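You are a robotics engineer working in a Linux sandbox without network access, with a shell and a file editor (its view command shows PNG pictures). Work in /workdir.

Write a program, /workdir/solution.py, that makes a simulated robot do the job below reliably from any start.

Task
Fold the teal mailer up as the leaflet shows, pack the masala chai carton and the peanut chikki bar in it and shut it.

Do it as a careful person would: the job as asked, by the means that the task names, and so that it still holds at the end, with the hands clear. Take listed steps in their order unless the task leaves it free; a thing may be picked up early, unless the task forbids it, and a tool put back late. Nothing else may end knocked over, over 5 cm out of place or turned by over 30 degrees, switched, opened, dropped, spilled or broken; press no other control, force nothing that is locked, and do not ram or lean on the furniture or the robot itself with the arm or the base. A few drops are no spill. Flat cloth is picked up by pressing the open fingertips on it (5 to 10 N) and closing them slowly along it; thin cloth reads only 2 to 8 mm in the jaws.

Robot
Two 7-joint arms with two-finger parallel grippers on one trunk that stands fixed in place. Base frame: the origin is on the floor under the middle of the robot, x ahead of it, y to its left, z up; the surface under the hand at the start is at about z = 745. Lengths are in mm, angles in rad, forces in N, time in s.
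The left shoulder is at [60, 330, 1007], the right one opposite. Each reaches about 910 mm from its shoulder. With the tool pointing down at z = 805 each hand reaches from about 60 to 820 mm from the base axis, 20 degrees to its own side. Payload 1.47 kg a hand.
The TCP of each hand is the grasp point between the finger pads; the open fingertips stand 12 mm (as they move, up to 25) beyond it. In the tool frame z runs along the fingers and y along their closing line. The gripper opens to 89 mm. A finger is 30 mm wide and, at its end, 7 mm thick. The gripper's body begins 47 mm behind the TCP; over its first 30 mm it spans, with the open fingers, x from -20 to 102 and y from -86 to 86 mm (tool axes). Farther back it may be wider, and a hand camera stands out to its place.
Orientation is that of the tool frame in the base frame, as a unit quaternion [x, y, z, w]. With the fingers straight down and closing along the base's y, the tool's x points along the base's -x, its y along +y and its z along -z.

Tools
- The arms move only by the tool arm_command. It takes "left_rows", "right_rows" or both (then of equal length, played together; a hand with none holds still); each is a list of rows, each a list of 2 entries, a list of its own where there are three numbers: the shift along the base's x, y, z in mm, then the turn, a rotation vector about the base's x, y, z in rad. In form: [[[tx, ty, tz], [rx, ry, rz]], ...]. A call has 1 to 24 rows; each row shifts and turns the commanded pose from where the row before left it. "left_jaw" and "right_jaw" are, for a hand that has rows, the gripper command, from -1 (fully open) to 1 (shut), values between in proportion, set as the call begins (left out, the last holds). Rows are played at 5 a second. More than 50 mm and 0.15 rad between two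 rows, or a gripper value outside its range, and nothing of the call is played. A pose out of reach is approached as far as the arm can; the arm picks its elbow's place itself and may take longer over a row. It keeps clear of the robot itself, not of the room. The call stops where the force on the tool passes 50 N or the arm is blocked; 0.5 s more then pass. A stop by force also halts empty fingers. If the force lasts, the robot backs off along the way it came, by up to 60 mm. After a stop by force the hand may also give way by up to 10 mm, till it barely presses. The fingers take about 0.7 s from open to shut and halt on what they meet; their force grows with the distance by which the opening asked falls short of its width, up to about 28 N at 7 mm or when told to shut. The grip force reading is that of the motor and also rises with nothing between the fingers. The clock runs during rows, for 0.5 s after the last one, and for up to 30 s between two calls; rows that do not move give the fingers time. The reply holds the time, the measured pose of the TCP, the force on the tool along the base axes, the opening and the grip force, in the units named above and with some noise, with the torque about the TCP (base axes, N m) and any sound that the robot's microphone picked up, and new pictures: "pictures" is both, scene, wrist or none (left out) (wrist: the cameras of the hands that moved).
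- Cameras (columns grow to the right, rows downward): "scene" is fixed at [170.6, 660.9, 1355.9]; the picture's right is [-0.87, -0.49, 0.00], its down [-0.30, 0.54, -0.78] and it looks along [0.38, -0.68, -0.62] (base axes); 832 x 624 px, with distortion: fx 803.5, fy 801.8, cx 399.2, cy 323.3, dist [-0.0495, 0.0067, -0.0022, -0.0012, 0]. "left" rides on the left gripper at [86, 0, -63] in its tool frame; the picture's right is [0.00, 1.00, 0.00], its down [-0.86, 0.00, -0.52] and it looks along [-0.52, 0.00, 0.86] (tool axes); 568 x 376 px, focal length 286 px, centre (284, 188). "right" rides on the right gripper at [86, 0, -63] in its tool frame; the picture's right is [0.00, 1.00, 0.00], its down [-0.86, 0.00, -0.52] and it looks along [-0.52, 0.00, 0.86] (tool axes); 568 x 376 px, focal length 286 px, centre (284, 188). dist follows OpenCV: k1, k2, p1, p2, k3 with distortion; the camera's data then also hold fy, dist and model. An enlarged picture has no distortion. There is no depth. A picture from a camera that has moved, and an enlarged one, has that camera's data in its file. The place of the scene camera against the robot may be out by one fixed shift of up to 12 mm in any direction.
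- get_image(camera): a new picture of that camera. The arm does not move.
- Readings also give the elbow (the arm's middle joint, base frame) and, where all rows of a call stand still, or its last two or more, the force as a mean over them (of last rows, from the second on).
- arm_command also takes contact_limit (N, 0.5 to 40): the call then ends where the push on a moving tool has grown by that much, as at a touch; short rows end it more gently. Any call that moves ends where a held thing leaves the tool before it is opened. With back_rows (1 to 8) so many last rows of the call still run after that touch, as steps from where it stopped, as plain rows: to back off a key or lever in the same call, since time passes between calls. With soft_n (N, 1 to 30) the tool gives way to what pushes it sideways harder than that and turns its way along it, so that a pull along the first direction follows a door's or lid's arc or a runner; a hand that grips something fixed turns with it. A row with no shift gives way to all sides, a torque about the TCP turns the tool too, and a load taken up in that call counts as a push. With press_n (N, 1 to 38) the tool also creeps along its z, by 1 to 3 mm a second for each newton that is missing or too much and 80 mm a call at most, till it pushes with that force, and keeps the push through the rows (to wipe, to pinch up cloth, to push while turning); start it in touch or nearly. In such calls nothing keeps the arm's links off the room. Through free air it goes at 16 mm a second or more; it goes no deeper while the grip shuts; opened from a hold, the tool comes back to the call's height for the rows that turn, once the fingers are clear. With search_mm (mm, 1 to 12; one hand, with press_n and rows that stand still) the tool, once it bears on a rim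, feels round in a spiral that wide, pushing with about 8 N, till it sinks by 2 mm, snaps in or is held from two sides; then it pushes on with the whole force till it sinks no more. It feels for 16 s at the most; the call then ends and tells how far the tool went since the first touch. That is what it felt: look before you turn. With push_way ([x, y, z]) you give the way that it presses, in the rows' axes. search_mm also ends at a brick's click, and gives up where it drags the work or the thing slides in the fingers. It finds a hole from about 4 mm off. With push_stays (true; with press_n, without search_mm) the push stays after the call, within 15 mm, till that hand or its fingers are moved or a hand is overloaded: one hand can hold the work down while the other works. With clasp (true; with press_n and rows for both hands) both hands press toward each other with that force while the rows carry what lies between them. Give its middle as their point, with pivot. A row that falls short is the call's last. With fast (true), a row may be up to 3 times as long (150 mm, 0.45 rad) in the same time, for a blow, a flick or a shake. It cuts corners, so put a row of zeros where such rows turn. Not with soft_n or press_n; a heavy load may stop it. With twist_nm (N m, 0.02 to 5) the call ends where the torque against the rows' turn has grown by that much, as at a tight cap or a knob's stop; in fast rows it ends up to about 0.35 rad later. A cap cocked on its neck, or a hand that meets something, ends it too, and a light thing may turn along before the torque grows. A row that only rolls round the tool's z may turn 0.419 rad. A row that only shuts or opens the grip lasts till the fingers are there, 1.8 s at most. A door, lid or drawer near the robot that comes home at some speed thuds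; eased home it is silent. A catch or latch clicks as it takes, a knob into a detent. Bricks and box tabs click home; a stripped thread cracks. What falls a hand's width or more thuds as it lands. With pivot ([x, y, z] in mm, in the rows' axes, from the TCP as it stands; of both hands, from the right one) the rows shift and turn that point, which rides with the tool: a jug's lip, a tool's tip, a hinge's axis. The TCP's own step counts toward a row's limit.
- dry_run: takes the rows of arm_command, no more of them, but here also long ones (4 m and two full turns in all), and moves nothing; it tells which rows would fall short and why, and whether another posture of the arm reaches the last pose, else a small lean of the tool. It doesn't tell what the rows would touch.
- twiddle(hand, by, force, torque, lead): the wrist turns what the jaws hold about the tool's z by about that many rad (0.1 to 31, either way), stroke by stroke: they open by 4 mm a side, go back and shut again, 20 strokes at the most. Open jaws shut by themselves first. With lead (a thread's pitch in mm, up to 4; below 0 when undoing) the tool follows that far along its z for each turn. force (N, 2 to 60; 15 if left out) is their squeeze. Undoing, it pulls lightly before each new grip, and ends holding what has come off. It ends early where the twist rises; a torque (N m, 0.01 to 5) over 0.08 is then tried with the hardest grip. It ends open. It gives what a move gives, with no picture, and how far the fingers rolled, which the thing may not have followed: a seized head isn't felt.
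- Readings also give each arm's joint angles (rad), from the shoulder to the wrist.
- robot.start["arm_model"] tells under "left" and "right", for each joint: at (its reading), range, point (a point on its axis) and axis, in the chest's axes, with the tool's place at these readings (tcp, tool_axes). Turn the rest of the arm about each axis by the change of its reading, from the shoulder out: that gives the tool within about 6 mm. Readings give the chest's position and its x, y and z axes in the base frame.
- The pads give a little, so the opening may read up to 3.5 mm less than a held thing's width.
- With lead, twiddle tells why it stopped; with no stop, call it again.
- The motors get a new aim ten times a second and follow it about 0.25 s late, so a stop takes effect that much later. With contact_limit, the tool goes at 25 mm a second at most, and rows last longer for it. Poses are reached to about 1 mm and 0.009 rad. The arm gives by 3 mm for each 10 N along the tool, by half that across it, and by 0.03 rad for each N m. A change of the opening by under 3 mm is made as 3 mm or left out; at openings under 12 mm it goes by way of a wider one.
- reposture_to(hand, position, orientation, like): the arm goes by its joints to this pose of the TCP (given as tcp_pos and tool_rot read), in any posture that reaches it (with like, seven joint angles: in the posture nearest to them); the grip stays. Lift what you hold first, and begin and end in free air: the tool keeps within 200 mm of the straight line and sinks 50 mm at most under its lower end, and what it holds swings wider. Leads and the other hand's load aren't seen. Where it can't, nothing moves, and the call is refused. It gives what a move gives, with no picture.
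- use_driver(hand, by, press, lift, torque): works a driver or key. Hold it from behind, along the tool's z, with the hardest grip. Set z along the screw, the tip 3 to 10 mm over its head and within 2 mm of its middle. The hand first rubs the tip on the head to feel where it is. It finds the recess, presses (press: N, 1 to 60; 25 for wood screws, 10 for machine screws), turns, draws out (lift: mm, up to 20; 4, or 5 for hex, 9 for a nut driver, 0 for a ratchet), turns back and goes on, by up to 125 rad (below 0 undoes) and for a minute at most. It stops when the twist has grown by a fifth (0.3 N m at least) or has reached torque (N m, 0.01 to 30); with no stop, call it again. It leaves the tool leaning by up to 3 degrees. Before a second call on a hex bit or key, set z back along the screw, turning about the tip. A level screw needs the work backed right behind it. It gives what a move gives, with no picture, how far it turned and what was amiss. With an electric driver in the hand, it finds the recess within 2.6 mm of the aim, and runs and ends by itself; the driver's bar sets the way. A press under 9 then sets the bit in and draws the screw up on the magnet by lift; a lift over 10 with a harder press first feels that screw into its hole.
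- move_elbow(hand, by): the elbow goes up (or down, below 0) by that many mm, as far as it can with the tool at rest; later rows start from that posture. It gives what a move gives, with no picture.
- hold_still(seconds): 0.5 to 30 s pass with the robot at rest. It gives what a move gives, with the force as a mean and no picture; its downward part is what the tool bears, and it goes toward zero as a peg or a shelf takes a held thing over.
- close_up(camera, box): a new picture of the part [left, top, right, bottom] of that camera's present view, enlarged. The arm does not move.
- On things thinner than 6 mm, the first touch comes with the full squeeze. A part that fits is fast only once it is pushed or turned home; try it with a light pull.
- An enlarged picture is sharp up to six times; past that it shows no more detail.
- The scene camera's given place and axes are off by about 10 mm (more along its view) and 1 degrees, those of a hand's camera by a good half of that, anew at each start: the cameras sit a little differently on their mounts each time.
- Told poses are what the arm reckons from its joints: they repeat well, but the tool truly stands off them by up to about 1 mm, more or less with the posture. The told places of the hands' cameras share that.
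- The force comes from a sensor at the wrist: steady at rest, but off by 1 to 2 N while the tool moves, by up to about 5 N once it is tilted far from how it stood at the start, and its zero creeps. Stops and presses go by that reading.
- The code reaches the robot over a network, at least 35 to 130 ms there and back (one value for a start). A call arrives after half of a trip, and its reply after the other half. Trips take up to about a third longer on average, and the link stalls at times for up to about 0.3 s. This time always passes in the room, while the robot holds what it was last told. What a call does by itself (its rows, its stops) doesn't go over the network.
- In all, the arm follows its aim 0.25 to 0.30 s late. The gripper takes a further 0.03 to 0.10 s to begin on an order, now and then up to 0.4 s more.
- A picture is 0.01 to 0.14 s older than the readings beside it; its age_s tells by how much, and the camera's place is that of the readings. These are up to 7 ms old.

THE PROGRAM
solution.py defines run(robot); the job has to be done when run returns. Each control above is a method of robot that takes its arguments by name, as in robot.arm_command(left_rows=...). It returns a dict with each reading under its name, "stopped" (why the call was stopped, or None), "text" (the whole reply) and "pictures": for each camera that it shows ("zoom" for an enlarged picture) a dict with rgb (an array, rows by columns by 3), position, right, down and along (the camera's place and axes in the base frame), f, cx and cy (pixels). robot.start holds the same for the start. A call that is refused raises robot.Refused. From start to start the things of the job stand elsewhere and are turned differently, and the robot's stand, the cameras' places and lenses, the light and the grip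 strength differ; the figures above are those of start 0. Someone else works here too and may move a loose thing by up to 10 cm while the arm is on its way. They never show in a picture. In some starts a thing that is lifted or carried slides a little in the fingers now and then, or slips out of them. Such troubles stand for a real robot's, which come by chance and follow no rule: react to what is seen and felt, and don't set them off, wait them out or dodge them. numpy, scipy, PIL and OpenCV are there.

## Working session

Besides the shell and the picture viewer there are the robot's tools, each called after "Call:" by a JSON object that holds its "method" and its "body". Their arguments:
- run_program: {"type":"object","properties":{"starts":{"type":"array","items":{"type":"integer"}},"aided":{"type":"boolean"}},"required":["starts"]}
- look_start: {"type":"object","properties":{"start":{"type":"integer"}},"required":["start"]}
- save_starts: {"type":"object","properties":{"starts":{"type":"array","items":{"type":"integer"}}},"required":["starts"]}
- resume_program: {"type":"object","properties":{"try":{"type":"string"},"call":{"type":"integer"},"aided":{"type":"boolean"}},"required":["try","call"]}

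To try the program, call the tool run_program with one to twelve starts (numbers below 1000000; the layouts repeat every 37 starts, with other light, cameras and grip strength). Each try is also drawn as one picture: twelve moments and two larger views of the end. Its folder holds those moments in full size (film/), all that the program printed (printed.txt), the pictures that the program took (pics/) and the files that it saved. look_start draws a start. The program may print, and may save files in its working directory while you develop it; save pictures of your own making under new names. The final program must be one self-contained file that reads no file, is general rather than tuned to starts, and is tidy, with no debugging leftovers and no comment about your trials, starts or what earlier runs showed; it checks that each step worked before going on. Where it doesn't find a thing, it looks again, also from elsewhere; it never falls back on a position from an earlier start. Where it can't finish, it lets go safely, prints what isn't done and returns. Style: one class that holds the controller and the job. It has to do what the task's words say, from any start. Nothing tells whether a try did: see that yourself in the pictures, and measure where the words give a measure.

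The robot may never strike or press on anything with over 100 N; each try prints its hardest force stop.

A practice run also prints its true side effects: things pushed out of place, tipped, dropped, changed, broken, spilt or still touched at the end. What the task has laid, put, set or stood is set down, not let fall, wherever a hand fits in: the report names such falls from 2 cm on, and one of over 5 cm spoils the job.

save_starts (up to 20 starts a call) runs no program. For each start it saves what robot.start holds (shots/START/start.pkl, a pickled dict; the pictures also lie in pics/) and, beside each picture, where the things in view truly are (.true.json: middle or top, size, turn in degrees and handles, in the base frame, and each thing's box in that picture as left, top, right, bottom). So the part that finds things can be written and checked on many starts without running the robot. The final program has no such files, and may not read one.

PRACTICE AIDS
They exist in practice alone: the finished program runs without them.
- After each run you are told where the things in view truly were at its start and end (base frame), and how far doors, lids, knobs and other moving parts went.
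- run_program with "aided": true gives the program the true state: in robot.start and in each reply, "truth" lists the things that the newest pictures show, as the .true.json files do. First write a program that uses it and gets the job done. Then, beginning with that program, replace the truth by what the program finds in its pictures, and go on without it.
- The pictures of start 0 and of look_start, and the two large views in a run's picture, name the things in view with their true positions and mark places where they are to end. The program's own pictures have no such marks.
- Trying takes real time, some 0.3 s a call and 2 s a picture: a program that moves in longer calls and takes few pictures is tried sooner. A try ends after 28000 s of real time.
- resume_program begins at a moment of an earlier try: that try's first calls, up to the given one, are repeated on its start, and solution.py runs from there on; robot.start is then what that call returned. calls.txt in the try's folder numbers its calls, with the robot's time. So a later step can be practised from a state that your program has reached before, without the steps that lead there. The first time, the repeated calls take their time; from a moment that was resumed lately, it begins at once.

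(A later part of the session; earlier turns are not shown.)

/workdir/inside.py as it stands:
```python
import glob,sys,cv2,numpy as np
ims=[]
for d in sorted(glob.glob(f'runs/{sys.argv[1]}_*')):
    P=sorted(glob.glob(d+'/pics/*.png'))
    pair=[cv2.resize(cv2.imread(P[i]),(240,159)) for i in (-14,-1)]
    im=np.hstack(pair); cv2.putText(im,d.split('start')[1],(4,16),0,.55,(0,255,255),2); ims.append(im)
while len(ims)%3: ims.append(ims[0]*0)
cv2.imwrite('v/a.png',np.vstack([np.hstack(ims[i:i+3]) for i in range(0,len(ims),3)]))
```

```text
truly, parts that move: teal mailer left inner wall turns from 90 (shut) to 0 (open) degrees: 0 at the start, 0 to 108.9 on the way, 95.4 at the end; teal mailer left wall top turns from 90 (shut) to 0 (open) degrees: 0 at the start, 0 to 99.3 on the way, 83.9 at the end; teal mailer right wall top turns from 90 (shut) to 0 (open) degrees: 0 at the start, -0.3 to 99.2 on the way, 85 at the end; teal mailer right outer wall turns from 90 (shut) to 0 (open) degrees: -0 at the start, -0.4 to 90.4 on the way, 89.6 at the end; teal mailer right inner wall turns from 90 (shut) to 0 (open) degrees: 0 at the start, 0 to 108.5 on the way, 94.3 at the end; teal mailer left outer wall turns from 90 (shut) to 0 (open) degrees: -0 at the start, -0 to 90.4 on the way, 89.6 at the end; teal mailer right front ear turns from 90 (shut) to 0 (open) degrees: -0 at the start, -25.9 to 162.3 on the way, 89.5 at the end; teal mailer left front ear turns from 90 (shut) to 0 (open) degrees: -0 at the start, -25.9 to 160.8 on the way, 89.5 at the end
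Trouble in packing the masala chai carton: the masala chai carton slipped out of the fingers.
Trouble in packing the masala chai carton: the masala chai carton slipped out of the fingers.
The mailer is folded, packed and shut.

start 1063: the program ran to its end; ended at 644 s after 342 calls; force stops 0; side effects: none; picture: runs/105_start1063/film.png
truly, at the start (base frame, mm): teal mailer middle [482.0, 11.0, 746.0], turned 58.0 degrees; masala chai carton middle [401.0, 319.0, 755.0], turned -142.0 degrees; teal mailer inside top [478.0, 13.0, 748.0], turned 58.0 degrees; peanut chikki bar middle [687.0, -219.0, 753.0], turned 49.0 degrees; teal mailer right lid wing middle [388.0, 192.0, 746.0], turned to 0.0 degrees (shut 90.0, open 0.0); teal mailer right back ear middle [468.0, 154.0, 746.0], turned to 0.0 degrees (shut 90.0, open 0.0); teal mailer right inner wall middle [583.0, 176.0, 746.0], turned to 0.0 degrees (shut 90.0, open 0.0); teal mailer right wall top middle [565.0, 147.0, 746.0], turned to 0.0 degrees (shut 90.0, open 0.0); teal mailer left wall top middle [398.0, -125.0, 746.0], turned to 0.0 degrees (shut 90.0, open 0.0); teal mailer left inner wall middle [380.0, -155.0, 746.0], turned to 0.0 degrees (shut 90.0, open 0.0); teal mailer left front ear middle [495.0, -133.0, 746.0], turned to -0.0 degrees (shut 90.0, open 0.0); teal mailer left outer wall middle [416.0, -96.0, 746.0], turned to -0.0 degrees (shut 90.0, open 0.0); teal mailer right outer wall middle [547.0, 117.0, 746.0], turned to -0.0 degrees (shut 90.0, open 0.0); teal mailer lid middle [333.0, 102.0, 746.0], turned to -0.0 degrees (shut 90.0, open 0.0); teal mailer back wall middle [406.0, 57.0, 746.0], turned to -0.0 degrees (shut 90.0, open 0.0); teal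 mailer left back ear middle [347.0, -42.0, 746.0], turned to 0.0 degrees (shut 90.0, open 0.0)
truly, at the end (base frame, mm): teal mailer right wall top middle [435.0, -102.0, 810.0], turned to 85.3 degrees (shut 90.0, open 0.0); teal mailer left wall top middle [397.0, 74.0, 810.0], turned to 85.2 degrees (shut 90.0, open 0.0); teal mailer right outer wall middle [435.0, -105.0, 778.0], turned to 89.6 degrees (shut 90.0, open 0.0); teal mailer right lid wing middle [433.0, -92.0, 784.0], turned to 95.5 degrees (shut 90.0, open 0.0); teal mailer right inner wall middle [434.0, -98.0, 779.0], turned to 94.0 degrees (shut 90.0, open 0.0); teal mailer left outer wall middle [396.0, 77.0, 778.0], turned to 89.6 degrees (shut 90.0, open 0.0); teal mailer left lid wing middle [400.0, 64.0, 784.0], turned to 96.5 degrees (shut 90.0, open 0.0); teal mailer left inner wall middle [397.0, 70.0, 779.0], turned to 94.2 degrees (shut 90.0, open 0.0); teal mailer lid middle [416.0, -14.0, 807.0], turned to 91.5 degrees (shut 90.0, open 0.0); teal mailer back wall middle [470.0, -2.0, 778.0], turned to 90.9 degrees (shut 90.0, open 0.0); teal mailer front wall middle [360.0, -26.0, 778.0], turned to 89.4 degrees (shut 90.0, open 0.0); steel gathiya die middle [531.0, -383.0, 767.0], turned 13.0 degrees; die rest middle [576.0, -373.0, 755.0], turned -77.0 degrees; brass sev die middle [621.0, -363.0, 767.0], turned 13.0 degrees; press cap middle [483.0, -481.0, 793.0], turned 13.0 degrees; leaflet middle [802.0, 156.0, 878.0], turned -84.0 degrees
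truly, parts that move: teal mailer right lid wing turns from 90 (shut) to 0 (open) degrees: 0 at the start, 0 to 165.2 on the way, 95.5 at the end; teal mailer right back ear turns from 90 (shut) to 0 (open) degrees: 0 at the start, -41.1 to 160.8 on the way, 89.5 at the end; teal mailer right inner wall turns from 90 (shut) to 0 (open) degrees: 0 at the start, 0 to 108.5 on the way, 94 at the end; teal mailer right wall top turns from 90 (shut) to 0 (open) degrees: 0 at the start, -0.4 to 99 on the way, 85.3 at the end; teal mailer left wall top turns from 90 (shut) to 0 (open) degrees: 0 at the start, 0 to 99.3 on the way, 85.2 at the end; teal mailer left inner wall turns from 90 (shut) to 0 (open) degrees: 0 at the start, 0 to 108.6 on the way, 94.2 at the end; teal mailer left front ear turns from 90 (shut) to 0 (open) degrees: -0 at the start, -27.9 to 162.5 on the way, 89.5 at the end; teal mailer left outer wall turns from 90 (shut) to 0 (open) degrees: -0 at the start, -1.1 to 90.5 on the way, 89.6 at the end
The mailer is folded, packed and shut.

start 1064: the program ran to its end; ended at 641 s after 334 calls; force stops 0; side effects: none; picture: runs/105_start1064/film.png
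truly, at the start (base frame, mm): teal mailer middle [538.0, -146.0, 746.0], turned -86.0 degrees; masala chai carton middle [729.0, 134.0, 755.0], turned -54.0 degrees; teal mailer inside top [542.0, -146.0, 748.0], turned -86.0 degrees; peanut chikki bar middle [685.0, -402.0, 753.0], turned 42.0 degrees; press cap middle [413.0, -684.0, 793.0], turned -11.0 degrees; press piston middle [419.0, -782.0, 760.0], turned -11.0 degrees; steel gathiya die middle [496.0, -614.0, 767.0], turned -11.0 degrees; gram flour dough middle [418.0, -894.0, 781.0], turned -11.0 degrees; die rest middle [542.0, -622.0, 755.0], turned -101.0 degrees; dough saucer middle [418.0, -894.0, 749.0], turned -11.0 degrees; brass sev die middle [587.0, -631.0, 767.0], turned -11.0 degrees
truly, at the end (base frame, mm): teal mailer left wall top middle [556.0, 38.0, 810.0], turned to 84.0 degrees (shut 90.0, open 0.0); teal mailer right wall top middle [503.0, -135.0, 810.0], turned to 84.4 degrees (shut 90.0, open 0.0); teal mailer left outer wall middle [557.0, 41.0, 778.0], turned to 89.6 degrees (shut 90.0, open 0.0); teal mailer right outer wall middle [502.0, -138.0, 778.0], turned to 89.6 degrees (shut 90.0, open 0.0); teal mailer left lid wing middle [554.0, 27.0, 784.0], turned to 97.0 degrees (shut 90.0, open 0.0); teal mailer right lid wing middle [508.0, -124.0, 784.0], turned to 97.9 degrees (shut 90.0, open 0.0); teal mailer left inner wall middle [555.0, 34.0, 779.0], turned to 95.3 degrees (shut 90.0, open 0.0); teal mailer right inner wall middle [504.0, -131.0, 779.0], turned to 94.9 degrees (shut 90.0, open 0.0); teal mailer lid middle [530.0, -48.0, 807.0], turned to 91.4 degrees (shut 90.0, open 0.0); teal mailer back wall middle [583.0, -64.0, 778.0], turned to 91.0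 degrees (shut 90.0, open 0.0); teal mailer front wall middle [475.0, -32.0, 778.0], turned to 89.4 degrees (shut 90.0, open 0.0); steel gathiya die middle [496.0, -614.0, 767.0], turned -11.0 degrees
truly, parts that move: teal mailer left inner wall turns from 90 (shut) to 0 (open) degrees: 0 at the start, 0 to 109 on the way, 95.3 at the end; teal mailer left wall top turns from 90 (shut) to 0 (open) degrees: 0 at the start, -0.1 to 99.2 on the way, 84 at the end; teal mailer left front ear turns from 90 (shut) to 0 (open) degrees: -0 at the start, -23.3 to 160 on the way, 89.6 at the end; teal mailer left outer wall turns from 90 (shut) to 0 (open) degrees: -0 at the start, -0.4 to 90.4 on the way, 89.6 at the end; teal mailer front wall turns from 90 (shut) to 0 (open) degrees: 0 at the start, 0 to 144.9 on the way, 89.4 at the end; teal mailer right front ear turns from 90 (shut) to 0 (open) degrees: -0 at the start, -23.3 to 162.1 on the way, 89.5 at the end; teal mailer right outer wall turns from 90 (shut) to 0 (open) degrees: -0 at the start, -0 to 90.4 on the way, 89.6 at the end; teal mailer right wall top turns from 90 (shut) to 0 (open) degrees: 0 at the start, 0 to 99.2 on the way, 84.4 at the end
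Trouble in packing the peanut chikki bar: the peanut chikki bar slipped out of the fingers.
The mailer is folded, packed and shut.

start 1066: the program ran to its end; ended at 741 s after 375 calls; force stops 0; side effects: none; picture: runs/105_start1066/film.png
truly, at the start (base frame, mm): teal mailer middle [592.0, 90.0, 746.0], turned -109.0 degrees; masala chai carton middle [488.0, 336.0, 755.0], turned 157.0 degrees; teal mailer inside top [596.0, 88.0, 748.0], turned -109.0 degrees; peanut chikki bar middle [516.0, -288.0, 753.0], turned -103.0 degrees; teal mailer right front ear middle [474.0, 8.0, 746.0], turned to -0.0 degrees (shut 90.0, open 0.0); teal mailer right inner wall middle [531.0, -94.0, 746.0], turned to 0.0 degrees (shut 90.0, open 0.0); teal mailer right wall top middle [541.0, -62.0, 746.0], turned to 0.0 degrees (shut 90.0, open 0.0); teal mailer right outer wall middle [553.0, -29.0, 746.0], turned to -0.0 degrees (shut 90.0, open 0.0); teal mailer left front ear middle [547.0, 226.0, 746.0], turned to -0.0 degrees (shut 90.0, open 0.0); teal mailer front wall middle [509.0, 118.0, 746.0], turned to 0.0 degrees (shut 90.0, open 0.0); teal mailer right back ear middle [638.0, -47.0, 746.0], turned to 0.0 degrees (shut 90.0, open 0.0); teal mailer left outer wall middle [632.0, 208.0, 746.0], turned to -0.0 degrees (shut 90.0, open 0.0); teal mailer left wall top middle [643.0, 241.0, 746.0], turned to 0.0 degrees (shut 90.0, open 0.0); teal mailer left inner wall middle [654.0, 274.0, 746.0], turned to 0.0 degrees (shut 90.0, open 0.0); teal mailer back wall middle [676.0, 62.0, 746.0], turned to -0.0 degrees (shut 90.0, open 0.0)
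truly, at the end (base frame, mm): teal mailer middle [500.0, -5.0, 746.0], turned -91.0 degrees; teal mailer right wall top middle [498.0, -95.0, 810.0], turned to 84.8 degrees (shut 90.0, open 0.0); teal mailer left wall top middle [502.0, 85.0, 810.0], turned to 84.6 degrees (shut 90.0, open 0.0); teal mailer right outer wall middle [498.0, -99.0, 778.0], turned to 89.6 degrees (shut 90.0, open 0.0); teal mailer right lid wing middle [500.0, -85.0, 784.0], turned to 93.8 degrees (shut 90.0, open 0.0); teal mailer left outer wall middle [502.0, 89.0, 778.0], turned to 89.6 degrees (shut 90.0, open 0.0); teal mailer left lid wing middle [503.0, 75.0, 784.0], turned to 95.3 degrees (shut 90.0, open 0.0); teal mailer right inner wall middle [499.0, -91.0, 779.0], turned to 94.5 degrees (shut 90.0, open 0.0); teal mailer left inner wall middle [502.0, 81.0, 779.0], turned to 94.7 degrees (shut 90.0, open 0.0); teal mailer lid middle [501.0, -5.0, 807.0], turned to 91.4 degrees (shut 90.0, open 0.0); teal mailer back wall middle [556.0, -6.0, 778.0], turned to 90.9 degrees (shut 90.0, open 0.0); teal mailer front wall middle [443.0, -4.0, 778.0], turned to 89.4 degrees (shut 90.0, open 0.0); steel gathiya die middle [578.0, -435.0, 767.0], turned 2.0 degrees; die rest middle [624.0, -433.0, 755.0], turned -88.0 degrees; brass sev die middle [670.0, -432.0, 767.0], turned 2.0 degrees; press cap middle [512.0, -522.0, 793.0], turned 2.0 degrees
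truly, parts that move: teal mailer right front ear turns from 90 (shut) to 0 (open) degrees: -0 at the start, -25.7 to 162.7 on the way, 89.5 at the end; teal mailer right inner wall turns from 90 (shut) to 0 (open) degrees: 0 at the start, 0 to 109.8 on the way, 94.5 at the end; teal mailer right wall top turns from 90 (shut) to 0 (open) degrees: 0 at the start, -0.2 to 99 on the way, 84.8 at the end; teal mailer right outer wall turns from 90 (shut) to 0 (open) degrees: -0 at the start, -0 to 90.4 on the way, 89.6 at the end; teal mailer left front ear turns from 90 (shut) to 0 (open) degrees: -0 at the start, -25.7 to 161.7 on the way, 89.7 at the end; teal mailer front wall turns from 90 (shut) to 0 (open) degrees: 0 at the start, 0 to 145.7 on the way, 89.4 at the end; teal mailer right back ear turns from 90 (shut) to 0 (open) degrees: 0 at the start, -38.7 to 165.6 on the way, 89.5 at the end; teal mailer left outer wall turns from 90 (shut) to 0 (open) degrees: -0 at the start, -0 to 90.4 on the way, 89.6 at the end
Trouble in packing the masala chai carton: the masala chai carton slipped out of the fingers.
Trouble in packing the peanut chikki bar: the peanut chikki bar slipped out of the fingers.
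The mailer is folded, packed and shut.

start 1067: the program ran to its end; ended at 627 s after 313 calls; force stops 0; side effects: none; picture: runs/105_start1067/film.png
truly, at the start (base frame, mm): teal mailer middle [540.0, 56.0, 746.0], turned -100.0 degrees; masala chai carton middle [639.0, 365.0, 755.0], turned -179.0 degrees; teal mailer inside top [544.0, 55.0, 748.0], turned -100.0 degrees; peanut chikki bar middle [508.0, -223.0, 753.0], turned 107.0 degrees; teal mailer left front ear middle [475.0, 184.0, 746.0], turned to -0.0 degrees (shut 90.0, open 0.0); teal mailer left inner wall middle [574.0, 247.0, 746.0], turned to 0.0 degrees (shut 90.0, open 0.0); teal mailer left wall top middle [568.0, 213.0, 746.0], turned to 0.0 degrees (shut 90.0, open 0.0); teal mailer right front ear middle [434.0, -42.0, 746.0], turned to -0.0 degrees (shut 90.0, open 0.0); teal mailer left outer wall middle [562.0, 179.0, 746.0], turned to -0.0 degrees (shut 90.0, open 0.0); teal mailer right inner wall middle [505.0, -135.0, 746.0], turned to 0.0 degrees (shut 90.0, open 0.0); teal mailer right wall top middle [511.0, -102.0, 746.0], turned to 0.0 degrees (shut 90.0, open 0.0); teal mailer right outer wall middle [518.0, -67.0, 746.0], turned to -0.0 degrees (shut 90.0, open 0.0); teal mailer front wall middle [453.0, 71.0, 746.0], turned to -0.0 degrees (shut 90.0, open 0.0); teal mailer left back ear middle [645.0, 154.0, 746.0], turned to 0.0 degrees (shut 90.0, open 0.0); teal mailer right back ear middle [605.0, -73.0, 746.0], turned to 0.0 degrees (shut 90.0, open 0.0); teal mailer back wall middle [627.0, 40.0, 746.0], turned to -0.0 degrees (shut 90.0, open 0.0)
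truly, at the end (base frame, mm): teal mailer middle [540.0, 58.0, 746.0], turned -93.0 degrees; teal mailer left wall top middle [545.0, 148.0, 810.0], turned to 82.3 degrees (shut 90.0, open 0.0); teal mailer right wall top middle [536.0, -32.0, 810.0], turned to 84.7 degrees (shut 90.0, open 0.0); teal mailer left outer wall middle [545.0, 151.0, 778.0], turned to 89.6 degrees (shut 90.0, open 0.0); teal mailer left lid wing middle [546.0, 138.0, 784.0], turned to 95.0 degrees (shut 90.0, open 0.0); teal mailer left inner wall middle [545.0, 144.0, 779.0], turned to 96.9 degrees (shut 90.0, open 0.0); teal mailer right outer wall middle [536.0, -36.0, 778.0], turned to 89.6 degrees (shut 90.0, open 0.0); teal mailer right lid wing middle [538.0, -21.0, 784.0], turned to 97.5 degrees (shut 90.0, open 0.0); teal mailer right inner wall middle [536.0, -29.0, 779.0], turned to 94.7 degrees (shut 90.0, open 0.0); teal mailer lid middle [541.0, 58.0, 807.0], turned to 91.5 degrees (shut 90.0, open 0.0); teal mailer back wall middle [596.0, 55.0, 778.0], turned to 90.9 degrees (shut 90.0, open 0.0); teal mailer tuck flap middle [487.0, 61.0, 777.0], turned to 88.1 degrees (shut 90.0, open 0.0); teal mailer front wall middle [484.0, 61.0, 778.0], turned to 89.5 degrees (shut 90.0, open 0.0); steel gathiya die middle [592.0, -410.0, 767.0], turned 0.0 degrees; die rest middle [638.0, -410.0, 755.0], turned -90.0 degrees; brass sev die middle [684.0, -410.0, 767.0], turned 0.0 degrees
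truly, parts that move: teal mailer left front ear turns from 90 (shut) to 0 (open) degrees: -0 at the start, -26.3 to 160.8 on the way, 89.5 at the end; teal mailer left inner wall turns from 90 (shut) to 0 (open) degrees: 0 at the start, 0 to 108.4 on the way, 96.9 at the end; teal mailer left wall top turns from 90 (shut) to 0 (open) degrees: 0 at the start, 0 to 99.5 on the way, 82.3 at the end; teal mailer right front ear turns from 90 (shut) to 0 (open) degrees: -0 at the start, -26.3 to 161.8 on the way, 89.5 at the end; teal mailer left outer wall turns from 90 (shut) to 0 (open) degrees: -0 at the start, -0 to 90.4 on the way, 89.6 at the end; teal mailer right inner wall turns from 90 (shut) to 0 (open) degrees: 0 at the start, 0 to 108.9 on the way, 94.7 at the end; teal mailer right wall top turns from 90 (shut) to 0 (open) degrees: 0 at the start, -0.4 to 98.4 on the way, 84.7 at the end; teal mailer right outer wall turns from 90 (shut) to 0 (open) degrees: -0 at the start, -0.4 to 90.4 on the way, 89.6 at the end
The mailer is folded, packed and shut.

start 1069: the program ran to its end; ended at 623 s after 327 calls; force stops 0; side effects: none; picture: runs/105_start1069/film.png
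truly, at the start (base frame, mm): teal mailer middle [531.0, -119.0, 746.0], turned -54.0 degrees; masala chai carton middle [497.0, 163.0, 755.0], turned -12.0 degrees; teal mailer inside top [534.0, -117.0, 748.0], turned -54.0 degrees; peanut chikki bar middle [511.0, -390.0, 753.0], turned -40.0 degrees; teal mailer left inner wall middle [418.0, 39.0, 746.0], turned to 0.0 degrees (shut 90.0, open 0.0); teal mailer left wall top middle [437.0, 11.0, 746.0], turned to 0.0 degrees (shut 90.0, open 0.0); teal mailer left back ear middle [534.0, 25.0, 746.0], turned to 0.0 degrees (shut 90.0, open 0.0); teal mailer left outer wall middle [458.0, -17.0, 746.0], turned to -0.0 degrees (shut 90.0, open 0.0); teal mailer right front ear middle [527.0, -263.0, 746.0], turned to -0.0 degrees (shut 90.0, open 0.0); teal mailer front wall middle [459.0, -170.0, 746.0], turned to 0.0 degrees (shut 90.0, open 0.0); teal mailer left lid wing middle [611.0, 68.0, 746.0], turned to 0.0 degrees (shut 90.0, open 0.0); teal mailer left front ear middle [393.0, -76.0, 746.0], turned to -0.0 degrees (shut 90.0, open 0.0); teal mailer right outer wall middle [603.0, -221.0, 746.0], turned to -0.0 degrees (shut 90.0, open 0.0); teal mailer right wall top middle [624.0, -249.0, 746.0], turned to 0.0 degrees (shut 90.0, open 0.0); teal mailer right inner wall middle [644.0, -277.0, 746.0], turned to 0.0 degrees (shut 90.0, open 0.0); teal mailer back wall middle [602.0, -68.0, 746.0], turned to -0.0 degrees (shut 90.0, open 0.0)
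truly, at the end (base frame, mm): teal mailer middle [456.0, -120.0, 746.0], turned -95.0 degrees; teal mailer right wall top middle [449.0, -210.0, 810.0], turned to 85.4 degrees (shut 90.0, open 0.0); teal mailer left wall top middle [464.0, -30.0, 810.0], turned to 83.6 degrees (shut 90.0, open 0.0); teal mailer right outer wall middle [449.0, -214.0, 778.0], turned to 89.6 degrees (shut 90.0, open 0.0); teal mailer right lid wing middle [451.0, -201.0, 784.0], turned to 93.8 degrees (shut 90.0, open 0.0); teal mailer right inner wall middle [449.0, -206.0, 779.0], turned to 93.9 degrees (shut 90.0, open 0.0); teal mailer left outer wall middle [464.0, -27.0, 778.0], turned to 89.6 degrees (shut 90.0, open 0.0); teal mailer left lid wing middle [464.0, -41.0, 784.0], turned to 96.5 degrees (shut 90.0, open 0.0); teal mailer left inner wall middle [463.0, -34.0, 779.0], turned to 95.7 degrees (shut 90.0, open 0.0); teal mailer lid middle [457.0, -120.0, 807.0], turned to 91.5 degrees (shut 90.0, open 0.0); teal mailer back wall middle [512.0, -125.0, 778.0], turned to 90.9 degrees (shut 90.0, open 0.0); teal mailer tuck flap middle [403.0, -116.0, 777.0], turned to 88.1 degrees (shut 90.0, open 0.0); teal mailer front wall middle [400.0, -116.0, 778.0], turned to 89.4 degrees (shut 90.0, open 0.0); steel gathiya die middle [517.0, -550.0, 767.0], turned 0.0 degrees; die rest middle [563.0, -549.0, 755.0], turned -90.0 degrees; brass sev die middle [609.0, -549.0, 767.0], turned 0.0 degrees
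truly, parts that move: teal mailer left inner wall turns from 90 (shut) to 0 (open) degrees: 0 at the start, 0 to 109.1 on the way, 95.7 at the end; teal mailer left wall top turns from 90 (shut) to 0 (open) degrees: 0 at the start, -0.3 to 99.1 on the way, 83.6 at the end; teal mailer left back ear turns from 90 (shut) to 0 (open) degrees: 0 at the start, -40.8 to 161.3 on the way, 89.5 at the end; teal mailer left outer wall turns from 90 (shut) to 0 (open) degrees: -0 at the start, -0.3 to 90.4 on the way, 89.6 at the end; teal mailer right front ear turns from 90 (shut) to 0 (open) degrees: -0 at the start, -27.9 to 160.2 on the way, 89.5 at the end; teal mailer front wall turns from 90 (shut) to 0 (open) degrees: 0 at the start, 0 to 147.1 on the way, 89.4 at the end; teal mailer left lid wing turns from 90 (shut) to 0 (open) degrees: 0 at the start, 0 to 168.1 on the way, 96.5 at the end; teal mailer left front ear turns from 90 (shut) to 0 (open) degrees: -0 at the start, -27.9 to 163.6 on the way, 89.5 at the end
Trouble in packing the masala chai carton: the masala chai carton slipped out of the fingers.
The mailer is folded, packed and shut.

start 1070: the program ran to its end; ended at 621 s after 316 calls; force stops 0; side effects: none; picture: runs/105_start1070/film.png
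truly, at the start (base frame, mm): teal mailer middle [558.0, 47.0, 746.0], turned -63.0 degrees; masala chai carton middle [607.0, 357.0, 755.0], turned -71.0 degrees; teal mailer inside top [562.0, 49.0, 748.0], turned -63.0 degrees; peanut chikki bar middle [754.0, -148.0, 753.0], turned -168.0 degrees; teal mailer left back ear middle [582.0, 189.0, 746.0], turned to 0.0 degrees (shut 90.0, open 0.0); teal mailer left inner wall middle [469.0, 220.0, 746.0], turned to 0.0 degrees (shut 90.0, open 0.0); teal mailer left wall top middle [485.0, 189.0, 746.0], turned to 0.0 degrees (shut 90.0, open 0.0); teal mailer left outer wall middle [501.0, 158.0, 746.0], turned to -0.0 degrees (shut 90.0, open 0.0); teal mailer left lid wing middle [665.0, 221.0, 746.0], turned to 0.0 degrees (shut 90.0, open 0.0); teal mailer left front ear middle [428.0, 110.0, 746.0], turned to -0.0 degrees (shut 90.0, open 0.0); teal mailer back wall middle [637.0, 88.0, 746.0], turned to -0.0 degrees (shut 90.0, open 0.0); teal mailer lid middle [713.0, 128.0, 746.0], turned to -0.0 degrees (shut 90.0, open 0.0); press cap middle [577.0, -491.0, 793.0], turned 10.0 degrees; teal mailer tuck flap middle [787.0, 166.0, 746.0], turned to -0.0 degrees (shut 90.0, open 0.0); teal mailer front wall middle [480.0, 7.0, 746.0], turned to 0.0 degrees (shut 90.0, open 0.0); press piston middle [618.0, -580.0, 760.0], turned 10.0 degrees
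truly, at the end (base frame, mm): teal mailer right wall top middle [523.0, -92.0, 810.0], turned to 83.3 degrees (shut 90.0, open 0.0); teal mailer left wall top middle [482.0, 83.0, 810.0], turned to 83.9 degrees (shut 90.0, open 0.0); teal mailer right outer wall middle [524.0, -96.0, 778.0], turned to 89.6 degrees (shut 90.0, open 0.0); teal mailer right lid wing middle [522.0, -82.0, 784.0], turned to 95.0 degrees (shut 90.0, open 0.0); teal mailer right inner wall middle [522.0, -89.0, 779.0], turned to 96.0 degrees (shut 90.0, open 0.0); teal mailer left outer wall middle [481.0, 86.0, 778.0], turned to 89.6 degrees (shut 90.0, open 0.0); teal mailer left lid wing middle [485.0, 73.0, 784.0], turned to 96.7 degrees (shut 90.0, open 0.0); teal mailer left inner wall middle [483.0, 80.0, 779.0], turned to 95.5 degrees (shut 90.0, open 0.0); teal mailer lid middle [503.0, -4.0, 807.0], turned to 91.4 degrees (shut 90.0, open 0.0); teal mailer back wall middle [557.0, 8.0, 778.0], turned to 90.9 degrees (shut 90.0, open 0.0); teal mailer front wall middle [447.0, -18.0, 778.0], turned to 89.4 degrees (shut 90.0, open 0.0); steel gathiya die middle [631.0, -395.0, 767.0], turned 10.0 degrees; die rest middle [677.0, -388.0, 755.0], turned -80.0 degrees; brass sev die middle [722.0, -380.0, 767.0], turned 10.0 degrees; press cap middle [577.0, -491.0, 793.0], turned 10.0 degrees
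truly, parts that move: teal mailer left back ear turns from 90 (shut) to 0 (open) degrees: 0 at the start, -43.8 to 166.7 on the way, 89.5 at the end; teal mailer left inner wall turns from 90 (shut) to 0 (open) degrees: 0 at the start, 0 to 109.2 on the way, 95.5 at the end; teal mailer left wall top turns from 90 (shut) to 0 (open) degrees: 0 at the start, 0 to 99.1 on the way, 83.9 at the end; teal mailer left outer wall turns from 90 (shut) to 0 (open) degrees: -0 at the start, -0 to 90.5 on the way, 89.6 at the end; teal mailer left lid wing turns from 90 (shut) to 0 (open) degrees: 0 at the start, 0 to 168.2 on the way, 96.7 at the end; teal mailer left front ear turns from 90 (shut) to 0 (open) degrees: -0 at the start, -27.9 to 162.5 on the way, 89.5 at the end; teal mailer back wall turns from 90 (shut) to 0 (open) degrees: -0 at the start, -0 to 152.3 on the way, 90.9 at the end; teal mailer lid turns from 90 (shut) to 0 (open) degrees: -0 at the start, -6.6 to 91.5 on the way, 91.4 at the end
The mailer is folded, packed and shut.

start 1071: the program ran to its end; ended at 584 s after 316 calls; force stops 0; side effects: none; picture: runs/105_start1071/film.png
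truly, at the start (base frame, mm): teal mailer middle [474.0, 13.0, 746.0], turned -59.0 degrees; masala chai carton middle [701.0, 291.0, 755.0], turned -164.0 degrees; teal mailer inside top [477.0, 15.0, 748.0], turned -59.0 degrees; peanut chikki bar middle [531.0, -336.0, 753.0], turned 170.0 degrees; teal mailer right front ear middle [460.0, -130.0, 746.0], turned to -0.0 degrees (shut 90.0, open 0.0); teal mailer left inner wall middle [373.0, 179.0, 746.0], turned to 0.0 degrees (shut 90.0, open 0.0); teal mailer left wall top middle [391.0, 150.0, 746.0], turned to 0.0 degrees (shut 90.0, open 0.0); teal mailer left outer wall middle [409.0, 120.0, 746.0], turned to -0.0 degrees (shut 90.0, open 0.0); teal mailer left back ear middle [488.0, 156.0, 746.0], turned to 0.0 degrees (shut 90.0, open 0.0); teal mailer right outer wall middle [539.0, -94.0, 746.0], turned to -0.0 degrees (shut 90.0, open 0.0); teal mailer right wall top middle [557.0, -123.0, 746.0], turned to 0.0 degrees (shut 90.0, open 0.0); teal mailer front wall middle [399.0, -33.0, 746.0], turned to 0.0 degrees (shut 90.0, open 0.0); teal mailer right inner wall middle [575.0, -153.0, 746.0], turned to 0.0 degrees (shut 90.0, open 0.0); teal mailer left lid wing middle [568.0, 194.0, 746.0], turned to 0.0 degrees (shut 90.0, open 0.0); teal mailer left front ear middle [340.0, 66.0, 746.0], turned to -0.0 degrees (shut 90.0, open 0.0); teal mailer back wall middle [549.0, 59.0, 746.0], turned to -0.0 degrees (shut 90.0, open 0.0)
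truly, at the end (base frame, mm): teal mailer middle [485.0, 7.0, 746.0], turned -89.0 degrees; teal mailer left wall top middle [485.0, 98.0, 810.0], turned to 87.3 degrees (shut 90.0, open 0.0); teal mailer right wall top middle [486.0, -83.0, 810.0], turned to 84.7 degrees (shut 90.0, open 0.0); teal mailer left outer wall middle [485.0, 101.0, 778.0], turned to 89.6 degrees (shut 90.0, open 0.0); teal mailer left lid wing middle [486.0, 88.0, 784.0], turned to 94.5 degrees (shut 90.0, open 0.0); teal mailer left inner wall middle [485.0, 94.0, 779.0], turned to 92.0 degrees (shut 90.0, open 0.0); teal mailer right outer wall middle [486.0, -86.0, 778.0], turned to 89.6 degrees (shut 90.0, open 0.0); teal mailer right lid wing middle [487.0, -73.0, 784.0], turned to 94.0 degrees (shut 90.0, open 0.0); teal mailer lid middle [486.0, 7.0, 807.0], turned to 91.4 degrees (shut 90.0, open 0.0); teal mailer back wall middle [541.0, 8.0, 778.0], turned to 91.0 degrees (shut 90.0, open 0.0); teal mailer tuck flap middle [432.0, 7.0, 777.0], turned to 88.2 degrees (shut 90.0, open 0.0); teal mailer front wall middle [429.0, 7.0, 778.0], turned to 89.4 degrees (shut 90.0, open 0.0); steel gathiya die middle [474.0, -458.0, 767.0], turned -4.0 degrees; brass sev die middle [565.0, -464.0, 767.0], turned -4.0 degrees; die rest middle [520.0, -461.0, 755.0], turned -94.0 degrees
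truly, parts that move: teal mailer right front ear turns from 90 (shut) to 0 (open) degrees: -0 at the start, -25.3 to 162 on the way, 89.7 at the end; teal mailer left inner wall turns from 90 (shut) to 0 (open) degrees: 0 at the start, 0 to 108.6 on the way, 92 at the end; teal mailer left wall top turns from 90 (shut) to 0 (open) degrees: 0 at the start, -0.3 to 98.8 on the way, 87.3 at the end; teal mailer left outer wall turns from 90 (shut) to 0 (open) degrees: -0 at the start, -0.2 to 90.4 on the way, 89.6 at the end; teal mailer left back ear turns from 90 (shut) to 0 (open) degrees: 0 at the start, -36.7 to 160.2 on the way, 89.5 at the end; teal mailer right outer wall turns from 90 (shut) to 0 (open) degrees: -0 at the start, -0 to 90.4 on the way, 89.6 at the end; teal mailer right wall top turns from 90 (shut) to 0 (open) degrees: 0 at the start, 0 to 99.1 on the way, 84.7 at the end; teal mailer front wall turns from 90 (shut) to 0 (open) degrees: 0 at the start, 0 to 145.6 on the way, 89.4 at the end
The mailer is folded, packed and shut.

start 1072: the program ran to its end; ended at 631 s after 332 calls; force stops 0; side effects: none; picture: runs/105_start1072/film.png
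truly, at the start (base frame, mm): teal mailer middle [566.0, 167.0, 746.0], turned -85.0 degrees; masala chai carton middle [667.0, 432.0, 755.0], turned 52.0 degrees; teal mailer inside top [570.0, 167.0, 748.0], turned -85.0 degrees; peanut chikki bar middle [556.0, -139.0, 753.0], turned 93.0 degrees; teal mailer left inner wall middle [549.0, 360.0, 746.0], turned to 0.0 degrees (shut 90.0, open 0.0); teal mailer left wall top middle [552.0, 326.0, 746.0], turned to 0.0 degrees (shut 90.0, open 0.0); teal mailer left outer wall middle [555.0, 291.0, 746.0], turned to -0.0 degrees (shut 90.0, open 0.0); teal mailer left front ear middle [470.0, 273.0, 746.0], turned to -0.0 degrees (shut 90.0, open 0.0); teal mailer left back ear middle [642.0, 289.0, 746.0], turned to 0.0 degrees (shut 90.0, open 0.0); teal mailer right front ear middle [491.0, 44.0, 746.0], turned to -0.0 degrees (shut 90.0, open 0.0); teal mailer right inner wall middle [584.0, -26.0, 746.0], turned to 0.0 degrees (shut 90.0, open 0.0); teal mailer right wall top middle [581.0, 8.0, 746.0], turned to 0.0 degrees (shut 90.0, open 0.0); teal mailer right outer wall middle [578.0, 42.0, 746.0], turned to -0.0 degrees (shut 90.0, open 0.0); teal mailer left lid wing middle [731.0, 288.0, 746.0], turned to 0.0 degrees (shut 90.0, open 0.0); teal mailer front wall middle [479.0, 159.0, 746.0], turned to 0.0 degrees (shut 90.0, open 0.0); teal mailer back wall middle [654.0, 175.0, 746.0], turned to -0.0 degrees (shut 90.0, open 0.0)
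truly, at the end (base frame, mm): teal mailer left wall top middle [466.0, 219.0, 810.0], turned to 84.1 degrees (shut 90.0, open 0.0); teal mailer right wall top middle [486.0, 39.0, 810.0], turned to 85.2 degrees (shut 90.0, open 0.0); teal mailer left outer wall middle [466.0, 222.0, 778.0], turned to 89.6 degrees (shut 90.0, open 0.0); teal mailer left lid wing middle [469.0, 207.0, 784.0], turned to 98.0 degrees (shut 90.0, open 0.0); teal mailer right outer wall middle [486.0, 36.0, 778.0], turned to 89.6 degrees (shut 90.0, open 0.0); teal mailer right lid wing middle [485.0, 51.0, 784.0], turned to 97.8 degrees (shut 90.0, open 0.0); teal mailer left inner wall middle [467.0, 215.0, 779.0], turned to 95.2 degrees (shut 90.0, open 0.0); teal mailer lid middle [476.0, 129.0, 807.0], turned to 91.5 degrees (shut 90.0, open 0.0); teal mailer back wall middle [531.0, 135.0, 778.0], turned to 90.9 degrees (shut 90.0, open 0.0); teal mailer tuck flap middle [422.0, 123.0, 777.0], turned to 88.1 degrees (shut 90.0, open 0.0); teal mailer front wall middle [419.0, 123.0, 778.0], turned to 89.4 degrees (shut 90.0, open 0.0); die rest middle [630.0, -355.0, 755.0], turned -85.0 degrees; brass sev die middle [675.0, -350.0, 767.0], turned 5.0 degrees
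truly, parts that move: teal mailer left inner wall turns from 90 (shut) to 0 (open) degrees: 0 at the start, 0 to 110.1 on the way, 95.2 at the end; teal mailer left wall top turns from 90 (shut) to 0 (open) degrees: 0 at the start, 0 to 99 on the way, 84.1 at the end; teal mailer left outer wall turns from 90 (shut) to 0 (open) degrees: -0 at the start, -0 to 90.4 on the way, 89.6 at the end; teal mailer left front ear turns from 90 (shut) to 0 (open) degrees: -0 at the start, -25.8 to 162 on the way, 89.5 at the end; teal mailer left back ear turns from 90 (shut) to 0 (open) degrees: 0 at the start, -45.6 to 166.3 on the way, 89.5 at the end; teal mailer right front ear turns from 90 (shut) to 0 (open) degrees: -0 at the start, -25.8 to 162.8 on the way, 89.5 at the end; teal mailer right inner wall turns from 90 (shut) to 0 (open) degrees: 0 at the start, 0 to 109.2 on the way, 94.2 at the end; teal mailer right wall top turns from 90 (shut) to 0 (open) degrees: 0 at the start, -0.3 to 99.3 on the way, 85.2 at the end
Trouble in packing the masala chai carton: the masala chai carton is not in the fingers.
The mailer is folded, packed and shut.

start 1073: the program ran to its end; ended at 575 s after 317 calls; force stops 0; side effects: none; picture: runs/105_start1073/film.png
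truly, at the start (base frame, mm): teal mailer middle [467.0, 63.0, 746.0], turned -104.0 degrees; masala chai carton middle [522.0, 356.0, 755.0], turned -132.0 degrees; teal mailer inside top [471.0, 62.0, 748.0], turned -104.0 degrees; peanut chikki bar middle [559.0, -212.0, 753.0], turned -103.0 degrees; teal mailer left front ear middle [412.0, 196.0, 746.0], turned to -0.0 degrees (shut 90.0, open 0.0); teal mailer left outer wall middle [498.0, 185.0, 746.0], turned to -0.0 degrees (shut 90.0, open 0.0); teal mailer left wall top middle [507.0, 218.0, 746.0], turned to 0.0 degrees (shut 90.0, open 0.0); teal mailer left inner wall middle [515.0, 251.0, 746.0], turned to 0.0 degrees (shut 90.0, open 0.0); teal mailer front wall middle [382.0, 85.0, 746.0], turned to 0.0 degrees (shut 90.0, open 0.0); teal mailer right wall top middle [427.0, -91.0, 746.0], turned to 0.0 degrees (shut 90.0, open 0.0); teal mailer right inner wall middle [418.0, -124.0, 746.0], turned to 0.0 degrees (shut 90.0, open 0.0); teal mailer right outer wall middle [436.0, -58.0, 746.0], turned to -0.0 degrees (shut 90.0, open 0.0); teal mailer left back ear middle [579.0, 153.0, 746.0], turned to 0.0 degrees (shut 90.0, open 0.0); teal mailer right front ear middle [354.0, -26.0, 746.0], turned to -0.0 degrees (shut 90.0, open 0.0); teal mailer right back ear middle [522.0, -69.0, 746.0], turned to 0.0 degrees (shut 90.0, open 0.0); teal mailer back wall middle [552.0, 41.0, 746.0], turned to -0.0 degrees (shut 90.0, open 0.0)
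truly, at the end (base frame, mm): teal mailer middle [445.0, -1.0, 746.0], turned -93.0 degrees; teal mailer right wall top middle [440.0, -92.0, 810.0], turned to 84.7 degrees (shut 90.0, open 0.0); teal mailer left wall top middle [450.0, 89.0, 810.0], turned to 85.8 degrees (shut 90.0, open 0.0); teal mailer right lid wing middle [441.0, -82.0, 784.0], turned to 93.1 degrees (shut 90.0, open 0.0); teal mailer right outer wall middle [439.0, -95.0, 778.0], turned to 89.6 degrees (shut 90.0, open 0.0); teal mailer right inner wall middle [440.0, -88.0, 779.0], turned to 94.6 degrees (shut 90.0, open 0.0); teal mailer left outer wall middle [450.0, 92.0, 778.0], turned to 89.6 degrees (shut 90.0, open 0.0); teal mailer left lid wing middle [451.0, 77.0, 784.0], turned to 97.8 degrees (shut 90.0, open 0.0); teal mailer left inner wall middle [450.0, 85.0, 779.0], turned to 93.5 degrees (shut 90.0, open 0.0); teal mailer lid middle [445.0, -2.0, 807.0], turned to 91.4 degrees (shut 90.0, open 0.0); teal mailer back wall middle [501.0, -5.0, 778.0], turned to 91.0 degrees (shut 90.0, open 0.0); teal mailer front wall middle [388.0, 2.0, 778.0], turned to 89.4 degrees (shut 90.0, open 0.0); steel gathiya die middle [483.0, -405.0, 767.0], turned 0.0 degrees; die rest middle [529.0, -405.0, 755.0], turned -90.0 degrees; brass sev die middle [575.0, -405.0, 767.0], turned 0.0 degrees; press cap middle [413.0, -489.0, 793.0], turned 0.0 degrees
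truly, parts that move: teal mailer left front ear turns from 90 (shut) to 0 (open) degrees: -0 at the start, -26 to 163.2 on the way, 89.5 at the end; teal mailer left outer wall turns from 90 (shut) to 0 (open) degrees: -0 at the start, -0.3 to 90.4 on the way, 89.6 at the end; teal mailer left wall top turns from 90 (shut) to 0 (open) degrees: 0 at the start, -0.3 to 99.1 on the way, 85.8 at the end; teal mailer left inner wall turns from 90 (shut) to 0 (open) degrees: 0 at the start, 0 to 109 on the way, 93.5 at the end; teal mailer front wall turns from 90 (shut) to 0 (open) degrees: 0 at the start, 0 to 145.8 on the way, 89.4 at the end; teal mailer right wall top turns from 90 (shut) to 0 (open) degrees: 0 at the start, 0 to 99.1 on the way, 84.7 at the end; teal mailer right inner wall turns from 90 (shut) to 0 (open) degrees: 0 at the start, 0 to 109 on the way, 94.6 at the end; teal mailer right outer wall turns from 90 (shut) to 0 (open) degrees: -0 at the start, -0 to 90.5 on the way, 89.6 at the end
The mailer is folded, packed and shut.
```

```bash
cd /workdir && cp solution.py good_105.py && rm -rf src_105 && cp -r src src_105 && python3 inside.py 105; cmp solution.py runs/105_start1073/solution.py && echo same; grep -n "#" solution.py | grep -v -- "-----" | cut -c1-170
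```

```text
same
20:ARM_LENGTH, WRIST_OFFSET, HAND_LENGTH = 625, 76, 260  # shoulder to wrist, on to the tool's axis, on to the TCP
21:HIGH_HAND = (1.7, 0, 1.4)  # joints 4 to 6 (rad) that, with the upper arm upright, hold the hand high
25:# Spots on the shut fingertips (tool x, y): away from the camera, toward it, outer face.
28:# Where a hand presses the mailer to the table: place, play, azimuth, outward lean, fingertip spot, force.
37:# Width, length and height of what is packed, and its place along the mailer's X.
43:FINGER_CREEP = 0.12  # share of its way by which a finger that drags card creeps over it
45:OFF_LID = -3.5  # lean that keeps the back of a hand in the box clear of the upright lid
197:        self.place = vec(0, 0, -90)  # x, y and turn of the mailer
199:        self.tipped = False  # whether it lies on its back wall rather than on its floor
200:        self.mount = {g: np.zeros(6) for g in HAND}  # shift and turn of each camera on its mount
204:        self.holds = {}  # for a hand that holds the mailer: "pinch" or one of HOLDS
205:        self.loads = {}  # for a hand that carries one of GOODS: its name
206:        self.goods = {}  # where the things to pack were last seen
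207:        self.edge = None  # a point on the table's near edge, and the heading into the table
208:        self.room = None  # map of how far it is to anything but bare table
209:        self.clicks = 0  # heard in the present step
210:        self.in_work = []  # the folds that the present step may change
```

View /workdir/v/a.png

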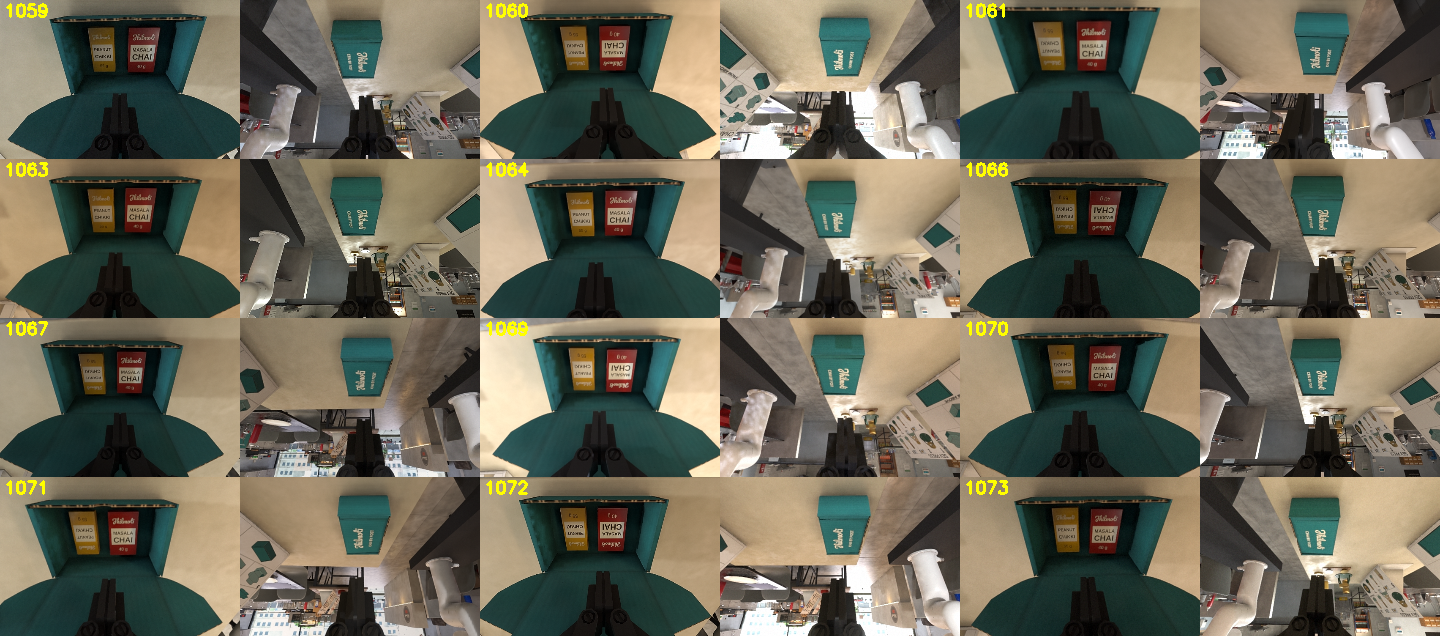

